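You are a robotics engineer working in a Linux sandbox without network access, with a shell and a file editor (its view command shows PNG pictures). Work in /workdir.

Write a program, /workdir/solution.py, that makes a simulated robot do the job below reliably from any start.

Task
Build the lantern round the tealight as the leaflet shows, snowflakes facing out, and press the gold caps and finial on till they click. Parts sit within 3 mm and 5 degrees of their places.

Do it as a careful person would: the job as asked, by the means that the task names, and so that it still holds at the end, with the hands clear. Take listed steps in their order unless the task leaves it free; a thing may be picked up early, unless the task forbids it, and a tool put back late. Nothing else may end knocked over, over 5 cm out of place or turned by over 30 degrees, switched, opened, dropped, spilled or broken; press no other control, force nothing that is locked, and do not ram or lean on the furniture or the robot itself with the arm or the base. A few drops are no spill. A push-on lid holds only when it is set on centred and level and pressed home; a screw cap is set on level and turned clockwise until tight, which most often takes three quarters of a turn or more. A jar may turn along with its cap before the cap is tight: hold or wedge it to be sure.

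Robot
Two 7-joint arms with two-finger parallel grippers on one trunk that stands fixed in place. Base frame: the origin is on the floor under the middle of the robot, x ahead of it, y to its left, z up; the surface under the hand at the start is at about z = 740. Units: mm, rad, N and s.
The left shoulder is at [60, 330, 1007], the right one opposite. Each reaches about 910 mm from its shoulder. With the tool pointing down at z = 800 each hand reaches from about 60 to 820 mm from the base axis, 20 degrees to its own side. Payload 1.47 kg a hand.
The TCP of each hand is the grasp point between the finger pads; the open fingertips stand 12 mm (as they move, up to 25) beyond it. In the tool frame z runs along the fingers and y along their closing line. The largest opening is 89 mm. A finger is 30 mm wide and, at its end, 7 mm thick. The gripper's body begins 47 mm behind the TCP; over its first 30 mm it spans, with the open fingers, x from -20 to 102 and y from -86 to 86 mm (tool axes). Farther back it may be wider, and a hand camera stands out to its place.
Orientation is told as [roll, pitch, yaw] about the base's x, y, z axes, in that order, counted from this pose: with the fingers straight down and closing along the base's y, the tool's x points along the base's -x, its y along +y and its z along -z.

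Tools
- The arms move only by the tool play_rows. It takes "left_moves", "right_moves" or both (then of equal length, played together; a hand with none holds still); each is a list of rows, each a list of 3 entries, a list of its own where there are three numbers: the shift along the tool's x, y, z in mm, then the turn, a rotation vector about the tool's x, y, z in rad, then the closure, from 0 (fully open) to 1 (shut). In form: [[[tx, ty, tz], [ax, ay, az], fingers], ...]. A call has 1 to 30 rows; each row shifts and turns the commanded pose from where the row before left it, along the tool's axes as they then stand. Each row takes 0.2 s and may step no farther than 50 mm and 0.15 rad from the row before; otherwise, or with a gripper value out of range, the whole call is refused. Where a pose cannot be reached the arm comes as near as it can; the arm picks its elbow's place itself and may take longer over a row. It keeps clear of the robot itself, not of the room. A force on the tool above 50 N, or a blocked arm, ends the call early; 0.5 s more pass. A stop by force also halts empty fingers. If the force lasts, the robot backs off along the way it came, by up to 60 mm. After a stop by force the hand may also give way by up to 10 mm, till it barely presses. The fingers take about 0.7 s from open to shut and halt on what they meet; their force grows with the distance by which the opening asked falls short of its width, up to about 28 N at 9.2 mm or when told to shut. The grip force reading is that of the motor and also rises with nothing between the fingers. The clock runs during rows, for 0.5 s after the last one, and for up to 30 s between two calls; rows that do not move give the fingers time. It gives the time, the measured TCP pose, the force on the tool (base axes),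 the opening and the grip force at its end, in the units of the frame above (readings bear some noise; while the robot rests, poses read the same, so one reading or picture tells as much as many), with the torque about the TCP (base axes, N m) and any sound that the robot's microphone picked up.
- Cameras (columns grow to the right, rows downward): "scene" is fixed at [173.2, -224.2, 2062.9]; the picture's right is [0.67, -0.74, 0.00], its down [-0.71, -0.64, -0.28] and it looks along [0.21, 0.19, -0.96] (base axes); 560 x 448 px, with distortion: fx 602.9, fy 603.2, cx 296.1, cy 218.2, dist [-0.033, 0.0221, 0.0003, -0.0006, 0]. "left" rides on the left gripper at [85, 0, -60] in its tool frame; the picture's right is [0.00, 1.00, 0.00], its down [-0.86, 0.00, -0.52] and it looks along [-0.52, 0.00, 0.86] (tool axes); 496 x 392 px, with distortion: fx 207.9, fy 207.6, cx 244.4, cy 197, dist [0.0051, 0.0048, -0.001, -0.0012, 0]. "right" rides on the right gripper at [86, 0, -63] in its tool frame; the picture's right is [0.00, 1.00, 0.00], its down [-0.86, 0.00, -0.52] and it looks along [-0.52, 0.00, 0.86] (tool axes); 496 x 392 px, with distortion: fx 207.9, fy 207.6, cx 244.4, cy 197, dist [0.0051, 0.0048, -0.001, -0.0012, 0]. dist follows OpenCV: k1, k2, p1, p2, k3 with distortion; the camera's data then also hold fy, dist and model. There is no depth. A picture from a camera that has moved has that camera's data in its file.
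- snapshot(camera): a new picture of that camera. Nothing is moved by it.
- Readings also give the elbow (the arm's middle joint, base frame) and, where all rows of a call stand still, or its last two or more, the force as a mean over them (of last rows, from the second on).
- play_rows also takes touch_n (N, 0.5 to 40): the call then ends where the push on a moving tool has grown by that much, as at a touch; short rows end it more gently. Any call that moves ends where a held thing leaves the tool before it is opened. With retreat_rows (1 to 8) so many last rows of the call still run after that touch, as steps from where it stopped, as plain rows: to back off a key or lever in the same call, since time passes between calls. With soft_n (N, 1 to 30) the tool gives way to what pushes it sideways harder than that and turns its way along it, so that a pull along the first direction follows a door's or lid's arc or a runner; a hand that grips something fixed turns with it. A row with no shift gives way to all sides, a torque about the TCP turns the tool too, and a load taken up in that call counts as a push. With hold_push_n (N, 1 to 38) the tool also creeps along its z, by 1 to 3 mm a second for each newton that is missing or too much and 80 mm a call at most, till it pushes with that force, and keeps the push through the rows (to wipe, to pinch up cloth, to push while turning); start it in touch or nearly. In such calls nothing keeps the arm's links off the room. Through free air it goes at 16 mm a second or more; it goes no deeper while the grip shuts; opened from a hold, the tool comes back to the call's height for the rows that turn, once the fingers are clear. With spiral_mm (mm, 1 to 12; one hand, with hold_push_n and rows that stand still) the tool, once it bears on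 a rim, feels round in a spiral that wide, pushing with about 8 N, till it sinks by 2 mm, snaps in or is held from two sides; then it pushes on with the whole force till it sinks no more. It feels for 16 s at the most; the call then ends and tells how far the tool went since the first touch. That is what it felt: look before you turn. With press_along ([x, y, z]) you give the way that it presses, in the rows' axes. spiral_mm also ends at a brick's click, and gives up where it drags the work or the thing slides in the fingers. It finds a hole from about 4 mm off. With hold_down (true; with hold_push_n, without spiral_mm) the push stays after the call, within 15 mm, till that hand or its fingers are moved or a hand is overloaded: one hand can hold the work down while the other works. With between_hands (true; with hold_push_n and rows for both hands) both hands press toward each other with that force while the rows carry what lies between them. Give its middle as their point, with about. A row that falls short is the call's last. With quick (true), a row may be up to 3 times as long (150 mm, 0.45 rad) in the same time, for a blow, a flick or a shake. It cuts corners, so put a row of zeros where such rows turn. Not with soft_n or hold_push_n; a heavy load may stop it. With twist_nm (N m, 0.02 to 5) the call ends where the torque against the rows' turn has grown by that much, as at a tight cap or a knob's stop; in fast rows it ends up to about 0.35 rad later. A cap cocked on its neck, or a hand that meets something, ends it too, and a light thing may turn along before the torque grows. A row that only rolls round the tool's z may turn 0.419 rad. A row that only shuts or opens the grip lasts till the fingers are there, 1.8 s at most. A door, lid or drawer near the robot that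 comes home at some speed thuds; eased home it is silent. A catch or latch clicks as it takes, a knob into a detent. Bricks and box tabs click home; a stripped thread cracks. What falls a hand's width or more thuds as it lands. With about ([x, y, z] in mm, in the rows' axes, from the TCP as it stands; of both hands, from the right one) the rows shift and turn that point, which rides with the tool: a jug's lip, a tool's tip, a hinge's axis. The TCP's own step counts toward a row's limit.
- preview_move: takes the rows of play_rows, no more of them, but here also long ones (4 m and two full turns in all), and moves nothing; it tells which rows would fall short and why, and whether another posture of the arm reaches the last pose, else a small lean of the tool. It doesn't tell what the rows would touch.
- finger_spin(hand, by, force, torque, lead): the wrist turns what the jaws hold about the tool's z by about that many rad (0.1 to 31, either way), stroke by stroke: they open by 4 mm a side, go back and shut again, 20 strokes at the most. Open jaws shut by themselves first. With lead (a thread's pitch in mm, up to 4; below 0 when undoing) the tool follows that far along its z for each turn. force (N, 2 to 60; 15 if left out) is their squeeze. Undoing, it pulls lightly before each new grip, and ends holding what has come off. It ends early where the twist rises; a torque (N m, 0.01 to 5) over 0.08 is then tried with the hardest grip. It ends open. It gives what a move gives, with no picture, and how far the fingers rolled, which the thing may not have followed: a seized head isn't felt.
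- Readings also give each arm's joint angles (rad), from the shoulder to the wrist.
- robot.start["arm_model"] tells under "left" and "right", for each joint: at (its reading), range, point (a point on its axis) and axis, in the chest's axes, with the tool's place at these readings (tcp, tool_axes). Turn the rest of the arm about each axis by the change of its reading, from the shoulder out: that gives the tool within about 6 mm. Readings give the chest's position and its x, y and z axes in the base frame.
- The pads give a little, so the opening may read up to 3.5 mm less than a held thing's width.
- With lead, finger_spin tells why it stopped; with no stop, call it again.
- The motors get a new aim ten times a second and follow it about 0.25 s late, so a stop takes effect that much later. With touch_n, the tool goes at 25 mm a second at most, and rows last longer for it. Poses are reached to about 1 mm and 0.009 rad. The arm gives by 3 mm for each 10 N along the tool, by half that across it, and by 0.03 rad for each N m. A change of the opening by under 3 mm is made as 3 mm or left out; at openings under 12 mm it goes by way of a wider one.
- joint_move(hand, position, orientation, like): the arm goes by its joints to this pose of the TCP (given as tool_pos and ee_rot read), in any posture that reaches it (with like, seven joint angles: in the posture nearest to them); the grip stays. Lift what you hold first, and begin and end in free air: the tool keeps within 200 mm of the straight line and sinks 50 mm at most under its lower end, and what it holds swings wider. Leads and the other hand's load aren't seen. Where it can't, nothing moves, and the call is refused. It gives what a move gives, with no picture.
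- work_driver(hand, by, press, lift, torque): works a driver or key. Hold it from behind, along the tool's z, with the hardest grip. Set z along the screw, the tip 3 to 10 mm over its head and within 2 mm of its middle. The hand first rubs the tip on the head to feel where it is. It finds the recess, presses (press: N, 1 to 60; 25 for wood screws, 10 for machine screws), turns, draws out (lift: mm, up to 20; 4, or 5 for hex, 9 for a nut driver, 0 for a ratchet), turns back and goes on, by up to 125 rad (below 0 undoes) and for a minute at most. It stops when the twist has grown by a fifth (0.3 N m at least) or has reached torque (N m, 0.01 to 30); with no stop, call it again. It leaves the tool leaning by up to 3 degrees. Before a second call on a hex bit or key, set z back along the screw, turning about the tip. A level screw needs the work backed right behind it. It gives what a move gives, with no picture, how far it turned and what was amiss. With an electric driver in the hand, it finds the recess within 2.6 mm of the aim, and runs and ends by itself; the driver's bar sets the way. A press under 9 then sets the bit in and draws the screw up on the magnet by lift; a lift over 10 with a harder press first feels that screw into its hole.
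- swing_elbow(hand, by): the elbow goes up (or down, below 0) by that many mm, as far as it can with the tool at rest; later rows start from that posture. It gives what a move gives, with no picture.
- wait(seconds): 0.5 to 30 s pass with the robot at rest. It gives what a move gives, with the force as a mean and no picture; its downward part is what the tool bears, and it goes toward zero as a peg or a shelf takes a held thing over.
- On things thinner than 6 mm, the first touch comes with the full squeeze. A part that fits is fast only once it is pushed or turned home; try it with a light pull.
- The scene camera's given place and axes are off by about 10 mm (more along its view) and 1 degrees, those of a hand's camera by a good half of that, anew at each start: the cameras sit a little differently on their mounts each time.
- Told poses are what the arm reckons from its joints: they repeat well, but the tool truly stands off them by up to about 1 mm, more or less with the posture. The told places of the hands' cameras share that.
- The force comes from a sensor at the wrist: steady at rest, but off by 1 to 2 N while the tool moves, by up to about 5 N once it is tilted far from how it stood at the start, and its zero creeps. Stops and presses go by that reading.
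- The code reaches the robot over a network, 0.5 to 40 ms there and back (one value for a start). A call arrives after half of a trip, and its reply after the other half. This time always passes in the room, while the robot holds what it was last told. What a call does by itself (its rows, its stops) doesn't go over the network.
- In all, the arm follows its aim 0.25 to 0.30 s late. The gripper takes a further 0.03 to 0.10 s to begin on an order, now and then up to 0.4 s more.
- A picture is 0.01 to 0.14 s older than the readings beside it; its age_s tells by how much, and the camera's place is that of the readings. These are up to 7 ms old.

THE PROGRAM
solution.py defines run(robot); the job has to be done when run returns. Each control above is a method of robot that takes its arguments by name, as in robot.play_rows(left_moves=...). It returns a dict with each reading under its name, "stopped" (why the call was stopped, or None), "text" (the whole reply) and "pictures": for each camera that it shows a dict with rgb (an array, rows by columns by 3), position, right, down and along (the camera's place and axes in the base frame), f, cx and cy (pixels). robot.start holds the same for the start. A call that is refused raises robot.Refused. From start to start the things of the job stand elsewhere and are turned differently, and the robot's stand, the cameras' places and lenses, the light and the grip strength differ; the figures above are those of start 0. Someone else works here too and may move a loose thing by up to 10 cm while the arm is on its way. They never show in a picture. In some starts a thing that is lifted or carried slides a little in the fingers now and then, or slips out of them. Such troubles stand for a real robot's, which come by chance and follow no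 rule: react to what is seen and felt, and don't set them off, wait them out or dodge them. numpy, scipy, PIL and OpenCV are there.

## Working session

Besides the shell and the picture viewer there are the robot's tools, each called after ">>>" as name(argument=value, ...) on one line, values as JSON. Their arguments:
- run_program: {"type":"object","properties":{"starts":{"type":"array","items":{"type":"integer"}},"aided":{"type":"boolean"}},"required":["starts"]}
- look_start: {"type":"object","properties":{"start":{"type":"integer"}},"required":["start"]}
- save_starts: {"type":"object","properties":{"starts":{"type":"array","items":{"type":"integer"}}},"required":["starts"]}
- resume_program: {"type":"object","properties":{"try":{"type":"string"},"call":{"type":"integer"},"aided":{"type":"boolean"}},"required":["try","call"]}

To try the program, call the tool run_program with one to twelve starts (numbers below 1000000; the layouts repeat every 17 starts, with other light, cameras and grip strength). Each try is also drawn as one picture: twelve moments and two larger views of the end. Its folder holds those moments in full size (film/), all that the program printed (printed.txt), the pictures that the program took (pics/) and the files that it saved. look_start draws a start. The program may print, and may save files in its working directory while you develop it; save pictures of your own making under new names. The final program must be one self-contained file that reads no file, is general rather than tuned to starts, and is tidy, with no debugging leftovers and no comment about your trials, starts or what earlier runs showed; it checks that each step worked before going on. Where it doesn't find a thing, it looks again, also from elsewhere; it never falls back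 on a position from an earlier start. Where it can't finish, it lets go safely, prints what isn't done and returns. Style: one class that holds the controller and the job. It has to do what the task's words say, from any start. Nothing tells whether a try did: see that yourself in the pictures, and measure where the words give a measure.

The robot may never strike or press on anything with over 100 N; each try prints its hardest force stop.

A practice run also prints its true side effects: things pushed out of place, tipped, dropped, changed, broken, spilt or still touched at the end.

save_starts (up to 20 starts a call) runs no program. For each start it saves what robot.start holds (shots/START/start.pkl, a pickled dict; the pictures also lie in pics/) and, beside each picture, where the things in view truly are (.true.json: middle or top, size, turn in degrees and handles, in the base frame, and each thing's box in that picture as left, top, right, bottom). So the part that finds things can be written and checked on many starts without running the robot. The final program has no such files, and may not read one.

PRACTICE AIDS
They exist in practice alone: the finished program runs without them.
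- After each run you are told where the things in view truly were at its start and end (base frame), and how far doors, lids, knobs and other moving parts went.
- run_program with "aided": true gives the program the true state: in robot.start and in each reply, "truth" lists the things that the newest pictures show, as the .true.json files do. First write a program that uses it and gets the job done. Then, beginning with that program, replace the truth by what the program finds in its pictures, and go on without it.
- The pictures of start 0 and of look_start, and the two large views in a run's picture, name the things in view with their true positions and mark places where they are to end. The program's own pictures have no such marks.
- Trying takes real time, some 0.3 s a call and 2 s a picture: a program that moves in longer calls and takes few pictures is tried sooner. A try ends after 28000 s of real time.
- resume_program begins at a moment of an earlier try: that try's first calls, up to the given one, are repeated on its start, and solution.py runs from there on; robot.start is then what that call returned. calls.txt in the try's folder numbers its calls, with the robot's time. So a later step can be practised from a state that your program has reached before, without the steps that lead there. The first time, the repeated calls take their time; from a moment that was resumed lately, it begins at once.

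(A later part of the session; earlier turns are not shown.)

```bash
mkdir -p /workdir/dev; cd /workdir; cat > dev/base.py <<'E'
import numpy as np, cv2, pickle, time
from scipy.spatial.transform import Rotation as Rot
R0=np.diag([-1.,1,-1])
def rpy(r=0,p=0,y=0): return Rot.from_euler('xyz',[r,p,y]).as_matrix()@R0
class X:
    def __init__(s,robot):
        s.r=robot; s.last=robot.start; s.grip={'left':0.,'right':0.}; s.log=[]; s.shots=[]
    def pose(s,h):
        return np.array(s.last[h+'_tool_pos'],float), rpy(*s.last[h+'_ee_rot'])
    def rows(s,h,p,R,step=45,astep=0.14,g=None):
        p0,Ra=s.pose(h); p=np.array(p,float)
        rv=Rot.from_matrix(Ra.T@R).as_rotvec()
        n=int(max(1,np.ceil(np.linalg.norm(p-p0)/step),np.ceil(np.linalg.norm(rv)/astep)))
        rows=[];Rc=Ra
        if g is not None: s.grip[h]=g
        for i in range(n):
            rows.append([(Rc.T@(p-p0)/n).tolist(),(rv/n).tolist(),s.grip[h]])
            Rc=Rc@Rot.from_rotvec(rv/n).as_matrix()
        return rows
    def go(s,h,p,R=None,step=45,g=None,still=0,**k):
        if R is None: R=s.pose(h)[1]
        rows=s.rows(h,p,R,step,g=g)+[[[0,0,0],[0,0,0],s.grip[h]]]*still
        while rows:
            s.last=s.r.play_rows(**{h+'_moves':rows[:30]},**k); rows=rows[30:]
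            if s.last['stopped']: print('STOP',s.last['stopped']); break
        q,Q=s.pose(h)
        print(h,'t',s.last['time'],'to',np.round(p,1),'err',np.round(q-p,1),np.round(Rot.from_matrix(Q@R.T).as_rotvec(),3),'F',s.last[h+'_wrist_force'],'w',s.last[h+'_grip_width'],list(s.last.get('pictures',{})))
        return s.last
    def snap(s,c,tag=''):
        r=s.r.snapshot(camera=c); pic=r['pictures'][c]
        s.shots.append(dict(tag=tag,cam=c,pic=pic,truth=r.get('truth'),read={k:v for k,v in r.items() if k not in('pictures','truth')}))
        return pic
    def save(s,name='shots.pkl'): pickle.dump(s.shots,open(name,'wb'))
def aim(target,dist,R,cam=np.array([85.,0,-60])):
    al=R@np.array([-0.5176,0,0.8556])
    return np.array(target)-al*dist-R@cam
E
cat dev/base.py > solution.py; cat >> solution.py <<'E'
def run(robot):
    x=X(robot)
    import os
    print(os.getcwd(), [a for a in dir(robot) if not a.startswith('_')])
    print(robot.start.get('truth'))
    x.go('left',[330,330,1082])
    print(x.last['text'])
    R=rpy(0,-0.3,0)
    for y in (-200,-80,40):
        for t in ([800,y,900],[760,y,820]):
            x.go('right',aim(t,200,R),R)
            x.snap('right')
    print(x.shots[-1]['read']['text'])
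    x.save()
E
```

```text
(no output)
```

>>> run_program(starts=[0], aided=true)

```text
start 0: the program ran to its end; ended at 11 s after 13 calls; force stops 0; side effects: none; picture: runs/002_start0/film.png
truly, at the start (base frame, mm): battery tealight middle [392.0, -3.0, 765.0], turned -79.0 degrees; grooved post middle [405.0, 280.0, 798.0], turned -90.0 degrees; snowflake panel middle [539.0, 255.0, 798.0], turned -90.0 degrees; grooved post middle [405.0, 225.0, 798.0], turned -90.0 degrees; snowflake panel middle [539.0, 140.0, 798.0], turned -90.0 degrees; grooved post middle [405.0, 170.0, 798.0], turned -90.0 degrees; snowflake panel middle [629.0, 255.0, 798.0], turned -90.0 degrees; grooved post middle [405.0, 115.0, 798.0], turned -90.0 degrees; snowflake panel middle [629.0, 140.0, 798.0], turned -90.0 degrees; crown frame middle [605.0, -180.0, 759.0], turned -90.0 degrees; lantern roof middle [605.0, -310.0, 774.0], turned -90.0 degrees; corner cap middle [409.0, -353.0, 756.0], turned 128.0 degrees; corner cap middle [698.0, -123.0, 748.0], turned -25.0 degrees; corner cap middle [341.0, -117.0, 748.0], turned -80.0 degrees; corner cap middle [395.0, -305.0, 756.0], turned -90.0 degrees; pointed finial middle [451.0, -303.0, 758.0], turned 38.0 degrees
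truly, at the end (base frame, mm): battery tealight middle [392.0, -3.0, 765.0], turned -79.0 degrees; grooved post middle [405.0, 280.0, 798.0], turned -90.0 degrees; snowflake panel middle [539.0, 255.0, 798.0], turned -90.0 degrees; grooved post middle [405.0, 225.0, 798.0], turned -90.0 degrees; snowflake panel middle [539.0, 140.0, 798.0], turned -90.0 degrees; grooved post middle [405.0, 170.0, 798.0], turned -90.0 degrees; snowflake panel middle [629.0, 255.0, 798.0], turned -90.0 degrees; grooved post middle [405.0, 115.0, 798.0], turned -90.0 degrees; snowflake panel middle [629.0, 140.0, 798.0], turned -90.0 degrees; crown frame middle [605.0, -180.0, 759.0], turned -90.0 degrees; lantern roof middle [605.0, -310.0, 774.0], turned -90.0 degrees; corner cap middle [409.0, -353.0, 756.0], turned 128.0 degrees; corner cap middle [698.0, -123.0, 748.0], turned -25.0 degrees; corner cap middle [341.0, -117.0, 748.0], turned -80.0 degrees; corner cap middle [395.0, -305.0, 756.0], turned -90.0 degrees; pointed finial middle [451.0, -303.0, 758.0], turned 38.0 degrees
rown frame', 'centre': [605.0, -180.0, 759.0], 'size': [118.0, 118.0, 6.0], 'yaw': -90.0, 'tilt': 0, 'foot_top_z': [756.0, 762.0]}, {'name': 'lantern roof', 'centre': [605.0, -310.0, 774.0], 'size': [74.0, 74.0, 53.0], 'yaw': -90.0, 'tilt': 0, 'foot_top_z': [748.0, 801.0]}, {'name': 'corner cap', 'centre': [409.0, -353.0, 756.0], 'size': [16.0, 16.0, 16.0], 'yaw': 128.0, 'tilt': 0, 'foot_top_z': [748.0, 764.0]}, {'name': 'corner cap', 'centre': [698.0, -123.0, 748.0], 'size': [16.0, 16.0, 16.0], 'yaw': -25.0, 'tilt': 0, 'foot_top_z': [740.0, 756.0]}, {'name': 'corner cap', 'centre': [341.0, -117.0, 748.0], 'size': [16.0, 16.0, 16.0], 'yaw': -80.0, 'tilt': 90, 'foot_top_z': [738.0, 758.0]}, {'name': 'corner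 cap', 'centre': [395.0, -305.0, 756.0], 'size': [16.0, 16.0, 16.0], 'yaw': -90.0, 'tilt': 0, 'foot_top_z': [748.0, 764.0]}, {'name': 'pointed finial', 'centre': [451.0, -303.0, 758.0], 'size': [20.0, 20.0, 28.0], 'yaw': 38.0, 'tilt': 90, 'foot_top_z': [748.0, 768.0]}]
left t 2.2 to [ 330  330 1082] err [ 0.8 -0.8 -0.3] [0. 0. 0.] F [-0.3, 0.0, 0.1] w 88.8 []
time: 2.2
left_tool_pos: [330.8, 329.2, 1081.7]
left_ee_rot: [0.0, 0.0, 0.001]
left_wrist_force: [-0.3, 0.0, 0.1]
left_moment: [-0.01, -0.05, 0.01]
left_grip_width: 88.8
left_grasp_force: 0.0
left_joint angles: [0.541, -0.77, -0.34, 2.307, -0.236, 1.574, -2.85]
left_elbow: [-75.0, 432.1, 1252.0]
right_tool_pos: [427.7, -177.1, 1001.9]
right_ee_rot: [0.0, 0.0, 0.0]
right_wrist_force: [-0.1, 0.2, -0.1]
right_moment: [-0.04, -0.02, 0.0]
right_grip_width: 88.8
right_grasp_force: 0.0
right_joint angles: [1.435, -0.447, -0.895, 2.196, -0.363, 1.257, -2.435]
right_elbow: [87.1, -432.0, 1285.0]
left joints allow a turn about the tool's z of: [1.571, -6.283]
chest position: [0.1, -0.1, 1007.1]
chest axes: [[1.0, 0.0, 0.0], [0.0, 1.0, 0.0], [0.0, 0.0, 1.0]]
right t 4.3 to [ 749.5 -200.  1000.7] err [-0.1 -0.5 -0.1] [0.    0.003 0.   ] F [0.0, 0.1, 0.4] w 88.8 []
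right t 5.4 to [ 709.5 -200.   920.7] err [ 0.1 -0.3 -0.2] [ 0.002 -0.004  0.001] F [-0.1, 0.3, -0.4] w 88.8 []
right t 6.9 to [ 749.5  -80.  1000.7] err [-0.1  0.7  0. ] [-0.002  0.    -0.001] F [-0.3, -0.2, 0.2] w 88.8 []
right t 8.1 to [709.5 -80.  920.7] err [-0.2 -0.5 -0.3] [-0.002  0.    -0.001] F [0.0, 0.2, 0.0] w 88.8 []
right t 9.8 to [ 749.5   40.  1000.7] err [-11.3 -30.9 -20.6] [-0.002  0.    -0.001] F [-0.2, 0.0, 0.1] w 88.8 []
right t 10.9 to [709.5  40.  920.7] err [0.1 0.  0.6] [-0.002  0.    -0.001] F [-0.2, 0.0, -0.1] w 88.8 []
taken
```

```bash
cd /workdir; ls -R runs/002_start0; head -c 900 runs/002_start0/printed.txt; cat runs/002_start0/calls.txt | cut -c1-200; cat > dev/view.py <<'E'
import sys,pickle,numpy as np,cv2
from PIL import Image
# view.py run idx,idx.. scale cols [x0,y0,x1,y1]
import glob
d=glob.glob(f'/workdir/runs/{sys.argv[1]}*')[0]
sh=pickle.load(open(glob.glob(d+'/**/shots.pkl',recursive=True)[0],'rb'))
idx=range(len(sh)) if sys.argv[2]=='all' else eval('['+sys.argv[2]+']') if ':' not in sys.argv[2] else range(*map(int,sys.argv[2].split(':')))
sc=float(sys.argv[3]); cols=int(sys.argv[4])
crop=eval(sys.argv[5]) if len(sys.argv)>5 else None
ims=[]
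for i in idx:
    im=sh[i]['pic']['rgb']
    if crop: im=im[crop[1]:crop[3],crop[0]:crop[2]]
    im=cv2.resize(im,None,fx=sc,fy=sc,interpolation=cv2.INTER_CUBIC if sc>1 else cv2.INTER_AREA)
    cv2.putText(im,f"{i} {sh[i]['tag']}",(5,18),0,0.55,(255,255,0),1)
    ims.append(im)
H=max(i.shape[0] for i in ims);W=max(i.shape[1] for i in ims)
ims=[np.pad(i,((0,H-i.shape[0]),(0,W-i.shape[1]),(0,0))) for i in ims]
while len(ims)%cols: ims.append(np.zeros_like(ims[0]))
Image.fromarray(np.vstack([np.hstack(ims[i:i+cols]) for i in range(0,len(ims),cols)])).save('/workdir/pics/a.png')
E
python3 dev/view.py 002 0,2,1,3 1.8 2
```

```text
runs/002_start0:
calls.txt
film
film.png
pics
printed.txt
shots.pkl
solution.py

runs/002_start0/film:
00_0s.png
01_0s.png
02_5s.png
03_5s.png
04_5s.png
05_5s.png
06_11s.png
07_11s.png
08_11s.png
09_11s.png
10_11s.png
11_11s.png

runs/002_start0/pics:
000_left.json
000_left.png
000_right.json
000_right.png
000_scene.json
000_scene.png
003_right.json
003_right.png
006_right.json
006_right.png
008_right.json
008_right.png
010_right.json
010_right.png
012_right.json
012_right.png
015_right.json
015_right.png
/workdir/runs/002_start0 ['Refused', 'start']
[{'name': 'battery tealight', 'centre': [392.0, -3.0, 765.0], 'size': [38.0, 38.0, 34.0], 'yaw': -79.0, 'tilt': 0, 'foot_top_z': [748.0, 782.0]}, {'name': 'grooved post', 'centre': [405.0, 280.0, 798.0], 'size': [18.0, 18.0, 100.0], 'yaw': -90.0, 'tilt': 0, 'foot_top_z': [748.0, 848.0]}, {'name': 'snowflake panel', 'centre': [539.0, 255.0, 798.0], 'size': [80.0, 2.0, 100.0], 'yaw': -90.0, 'tilt': 1, 'foot_top_z': [748.0, 848.0]}, {'name': 'grooved post', 'centre': [405.0, 225.0, 798.0], 'size': [18.0, 18.0, 100.0], 'yaw': -90.0, 'tilt': 0, 'foot_top_z': [748.0, 848.0]}, {'name': 'snowflake panel', 'centre':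 [539.0, 140.0, 798.0], 'size': [80.0, 2.0, 100.0], 'yaw': -90.0, 'tilt': 1, 'foot_top_z': [748.0, 848.0]}, {'name': 'grooved post', 'centre': [405.0, 170.0, 798.0], 'size': [18.0, 18.0, 100.0], 'yaw': -90.0, 'tilt': 0, 'foot_top_z': [748.01 2.2 s play_rows
2 4.3 s play_rows
3 4.4 s snapshot
4 5.4 s play_rows
5 5.5 s snapshot
6 6.9 s play_rows
7 7.0 s snapshot
8 8.1 s play_rows
9 8.1 s snapshot
10 9.8 s play_rows
11 9.8 s snapshot
12 10.9 s play_rows
13 11.0 s snapshot
```

View /workdir/pics/a.png

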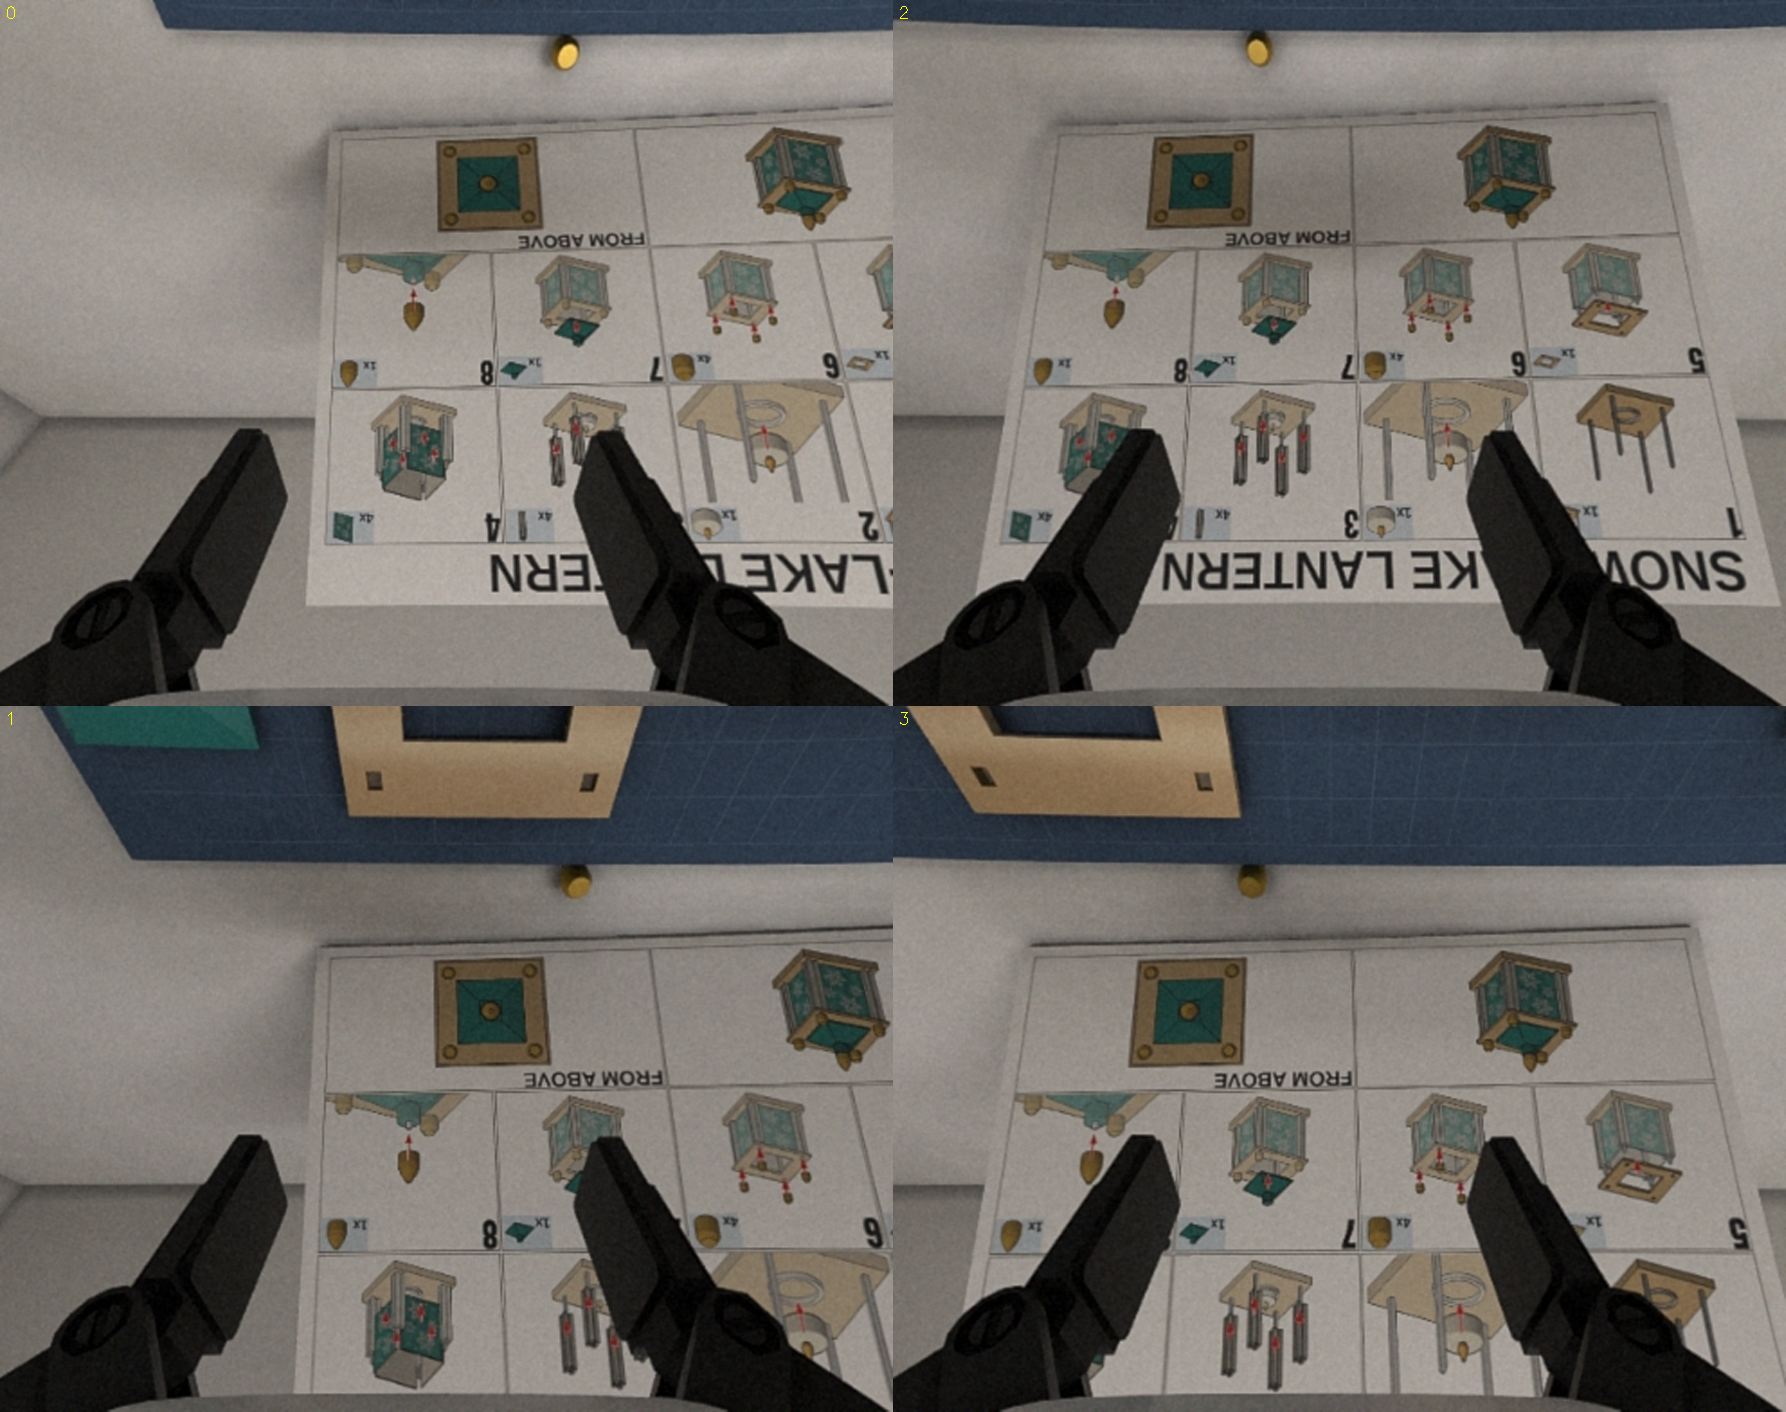

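```bash
cd /workdir; cat dev/base.py > solution.py; cat >> solution.py <<'E'
def run(robot):
    x=X(robot)
    def look(h,t,d,R,tag):
        p=aim(t,d,R)
        x.go(h,p,R,still=1); x.snap(h,tag)
    D=rpy(0,0.54,0)  # camera straight down
    x.go('left',[330,330,1082])
    look('right',[555,0,760],250,D,'base')
    look('right',[555,0,760],230,rpy(),'base')
    look('right',[555,0,800],200,rpy(0,-0.4,0),'base')
    look('right',[605,-180,760],170,D,'frame')
    look('right',[605,-180,760],170,rpy(0,-0.3,0),'frame')
    look('right',[605,-310,770],150,D,'roof')
    look('right',[605,-310,770],150,rpy(0,-0.4,0),'roof')
    look('right',[450,-303,760],130,D,'finial')
    look('right',[450,-303,760],130,rpy(0,0,0.7),'finial')
    look('right',[420,-320,760],130,rpy(0,-0.3,0),'caps')
    x.go('right',[400,-200,900])
    look('right',[341,-117,750],130,D,'cap')
    look('right',[341,-117,750],130,rpy(0,0,0.9),'cap')
    look('right',[392,-3,760],150,rpy(0,0,0),'tea')
    x.go('right',[400,-300,1000],rpy())
    x.go('left',[400,200,1000],rpy())
    look('left',[405,200,848],130,D,'posts')
    look('left',[405,200,848],130,rpy(),'posts')
    look('left',[539,200,848],150,D,'panels')
    look('left',[539,200,830],170,rpy(0,-0.2,0),'panels')
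    look('left',[539,255,830],170,rpy(0,-0.2,-1.4),'panels')
    x.save()
E
```

```text
(no output)
```

>>> run_program(starts=[0])

```text
start 0: the program ran to its end; ended at 48 s after 40 calls; force stops 0; side effects: none; picture: runs/003_start0/film.png
truly, at the start (base frame, mm): battery tealight middle [392.0, -3.0, 765.0], turned -79.0 degrees; grooved post middle [405.0, 280.0, 798.0], turned -90.0 degrees; snowflake panel middle [539.0, 255.0, 798.0], turned -90.0 degrees; grooved post middle [405.0, 225.0, 798.0], turned -90.0 degrees; snowflake panel middle [539.0, 140.0, 798.0], turned -90.0 degrees; grooved post middle [405.0, 170.0, 798.0], turned -90.0 degrees; snowflake panel middle [629.0, 255.0, 798.0], turned -90.0 degrees; grooved post middle [405.0, 115.0, 798.0], turned -90.0 degrees; snowflake panel middle [629.0, 140.0, 798.0], turned -90.0 degrees; crown frame middle [605.0, -180.0, 759.0], turned -90.0 degrees; lantern roof middle [605.0, -310.0, 774.0], turned -90.0 degrees; corner cap middle [409.0, -353.0, 756.0], turned 128.0 degrees; corner cap middle [698.0, -123.0, 748.0], turned -25.0 degrees; corner cap middle [341.0, -117.0, 748.0], turned -80.0 degrees; corner cap middle [395.0, -305.0, 756.0], turned -90.0 degrees; pointed finial middle [451.0, -303.0, 758.0], turned 38.0 degrees
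truly, at the end (base frame, mm): battery tealight middle [392.0, -3.0, 765.0], turned -79.0 degrees; grooved post middle [405.0, 280.0, 798.0], turned -90.0 degrees; snowflake panel middle [539.0, 255.0, 798.0], turned -90.0 degrees; grooved post middle [405.0, 225.0, 798.0], turned -90.0 degrees; snowflake panel middle [539.0, 140.0, 798.0], turned -90.0 degrees; grooved post middle [405.0, 170.0, 798.0], turned -90.0 degrees; snowflake panel middle [629.0, 255.0, 798.0], turned -90.0 degrees; grooved post middle [405.0, 115.0, 798.0], turned -90.0 degrees; snowflake panel middle [629.0, 140.0, 798.0], turned -90.0 degrees; crown frame middle [605.0, -180.0, 759.0], turned -90.0 degrees; lantern roof middle [605.0, -310.0, 774.0], turned -90.0 degrees; corner cap middle [409.0, -353.0, 756.0], turned 128.0 degrees; corner cap middle [698.0, -123.0, 748.0], turned -25.0 degrees; corner cap middle [341.0, -117.0, 748.0], turned -80.0 degrees; corner cap middle [395.0, -305.0, 756.0], turned -90.0 degrees; pointed finial middle [452.0, -305.0, 758.0], turned -49.0 degrees
left t 2.2 to [ 330  330 1082] err [ 0.8 -0.8 -0.3] [0. 0. 0.] F [-0.3, 0.0, 0.1] w 88.8 []
right t 4.2 to [596.    0.  914.8] err [-24.1 -25.   11.6] [-0.005 -0.079 -0.002] F [0.0, 0.0, -0.3] w 88.8 []
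right t 5.8 to [521.    0.  896.8] err [ 0.2 -0.3  0.7] [0.005 0.    0.002] F [0.1, 0.2, -0.4] w 88.8 []
right t 7.2 to [494.7   0.  895.1] err [0.4 0.3 0.5] [0.004 0.006 0.002] F [0.0, 0.0, 0.0] w 88.8 []
right t 9.7 to [ 646.4 -180.   834.8] err [-10.    7.    3.8] [-0.004 -0.049 -0.001] F [0.1, 0.2, 0.2] w 88.8 []
right t 12.0 to [ 576.9 -180.   840.8] err [-0.3 -0.5  0.2] [ 0.001  0.003 -0.004] F [0.0, 0.2, -0.1] w 88.8 []
right t 15.8 to [ 646.4 -310.   824.8] err [-1.5  1.4 -0.1] [-0.002 -0.01   0.006] F [0.0, 0.0, 0.1] w 88.8 []
right t 18.2 to [ 585.2 -310.   835.8] err [ 1.5 -1.3  0.4] [ 0.005  0.007 -0.002] F [-0.1, 0.1, 0.0] w 88.8 []
right t 20.4 to [ 491.5 -303.   794.8] err [ 0.4  0.2 -0.6] [-0.004  0.003 -0.002] F [0.0, 0.1, 0.0] w 88.8 []
right t 22.6 to [ 463.5 -291.6  811.2] err [0.5 0.5 1. ] [ 0.003 -0.001  0.002] F [-0.3, 0.1, -0.1] w 88.8 []
right t 24.6 to [ 421.8 -320.   814.2] err [-0.2 -0.7 -0.1] [ 0.    -0.    -0.003] F [-0.2, -0.3, 0.2] w 88.8 []
right t 26.1 to [ 400 -200  900] err [-0.5  0.8 -0.6] [-0.002  0.002  0.   ] F [0.1, 0.1, -0.1] w 88.8 []
right t 28.1 to [ 382.5 -117.   784.8] err [ 1.5  0.4 -0.6] [ 0.    -0.002  0.001] F [0.2, 0.2, -0.1] w 88.8 []
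right t 30.5 to [ 352.  -103.1  801.2] err [-1.1 -0.6  0.4] [ 0.001 -0.006 -0.001] F [-0.1, 0.0, 0.0] w 88.8 []
right t 32.7 to [399.4  -3.  828.3] err [0.2 0.3 0.3] [-0.001  0.007  0.   ] F [-0.1, 0.1, -0.1] w 88.8 []
right t 34.9 to [ 400 -300 1000] err [-0.3 -0.5 -0.4] [ 0.01  -0.004  0.003] F [-0.1, 0.0, 0.1] w 88.8 []
left t 37.1 to [ 400  200 1000] err [-0.6  1.4  0.7] [0.    0.    0.001] F [-0.1, 0.3, 0.1] w 88.8 []
left t 38.6 to [446.5 200.  882.8] err [ 0.2 -0.7 -0.5] [-0.002 -0.001 -0.002] F [-0.5, 0.3, 0.0] w 88.8 []
left t 40.2 to [422.7 200.  899.2] err [0.3 0.2 0.7] [0.005 0.003 0.002] F [0.0, 0.6, -0.2] w 88.8 []
left t 41.9 to [580.4 200.  902.8] err [-0.4 -0.4 -0. ] [-0.008 -0.004 -0.004] F [-0.2, 0.5, 0.1] w 88.8 []
left t 43.9 to [519.1 200.  913.2] err [-0.2 -0.4  0.3] [0.003 0.003 0.003] F [-0.1, 0.3, 0.2] w 88.8 []
left t 47.6 to [535.6 274.6 913.2] err [ -5.2 -25.2  -0.3] [-0.001 -0.     0.479] F [-0.4, 0.3, 0.1] w 88.8 []
```

```bash
cd /workdir; python3 dev/view.py 003 0:6 1.9 2 "(30,20,470,290)"; cp pics/a.png pics/b.png;  python3 dev/view.py 003 6:12 3 2 "(100,90,390,290)"; cp pics/a.png pics/c.png; python3 dev/view.py 003 12:18 2.2 2 "(50,40,440,290)"
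```

```text
(no output)
```

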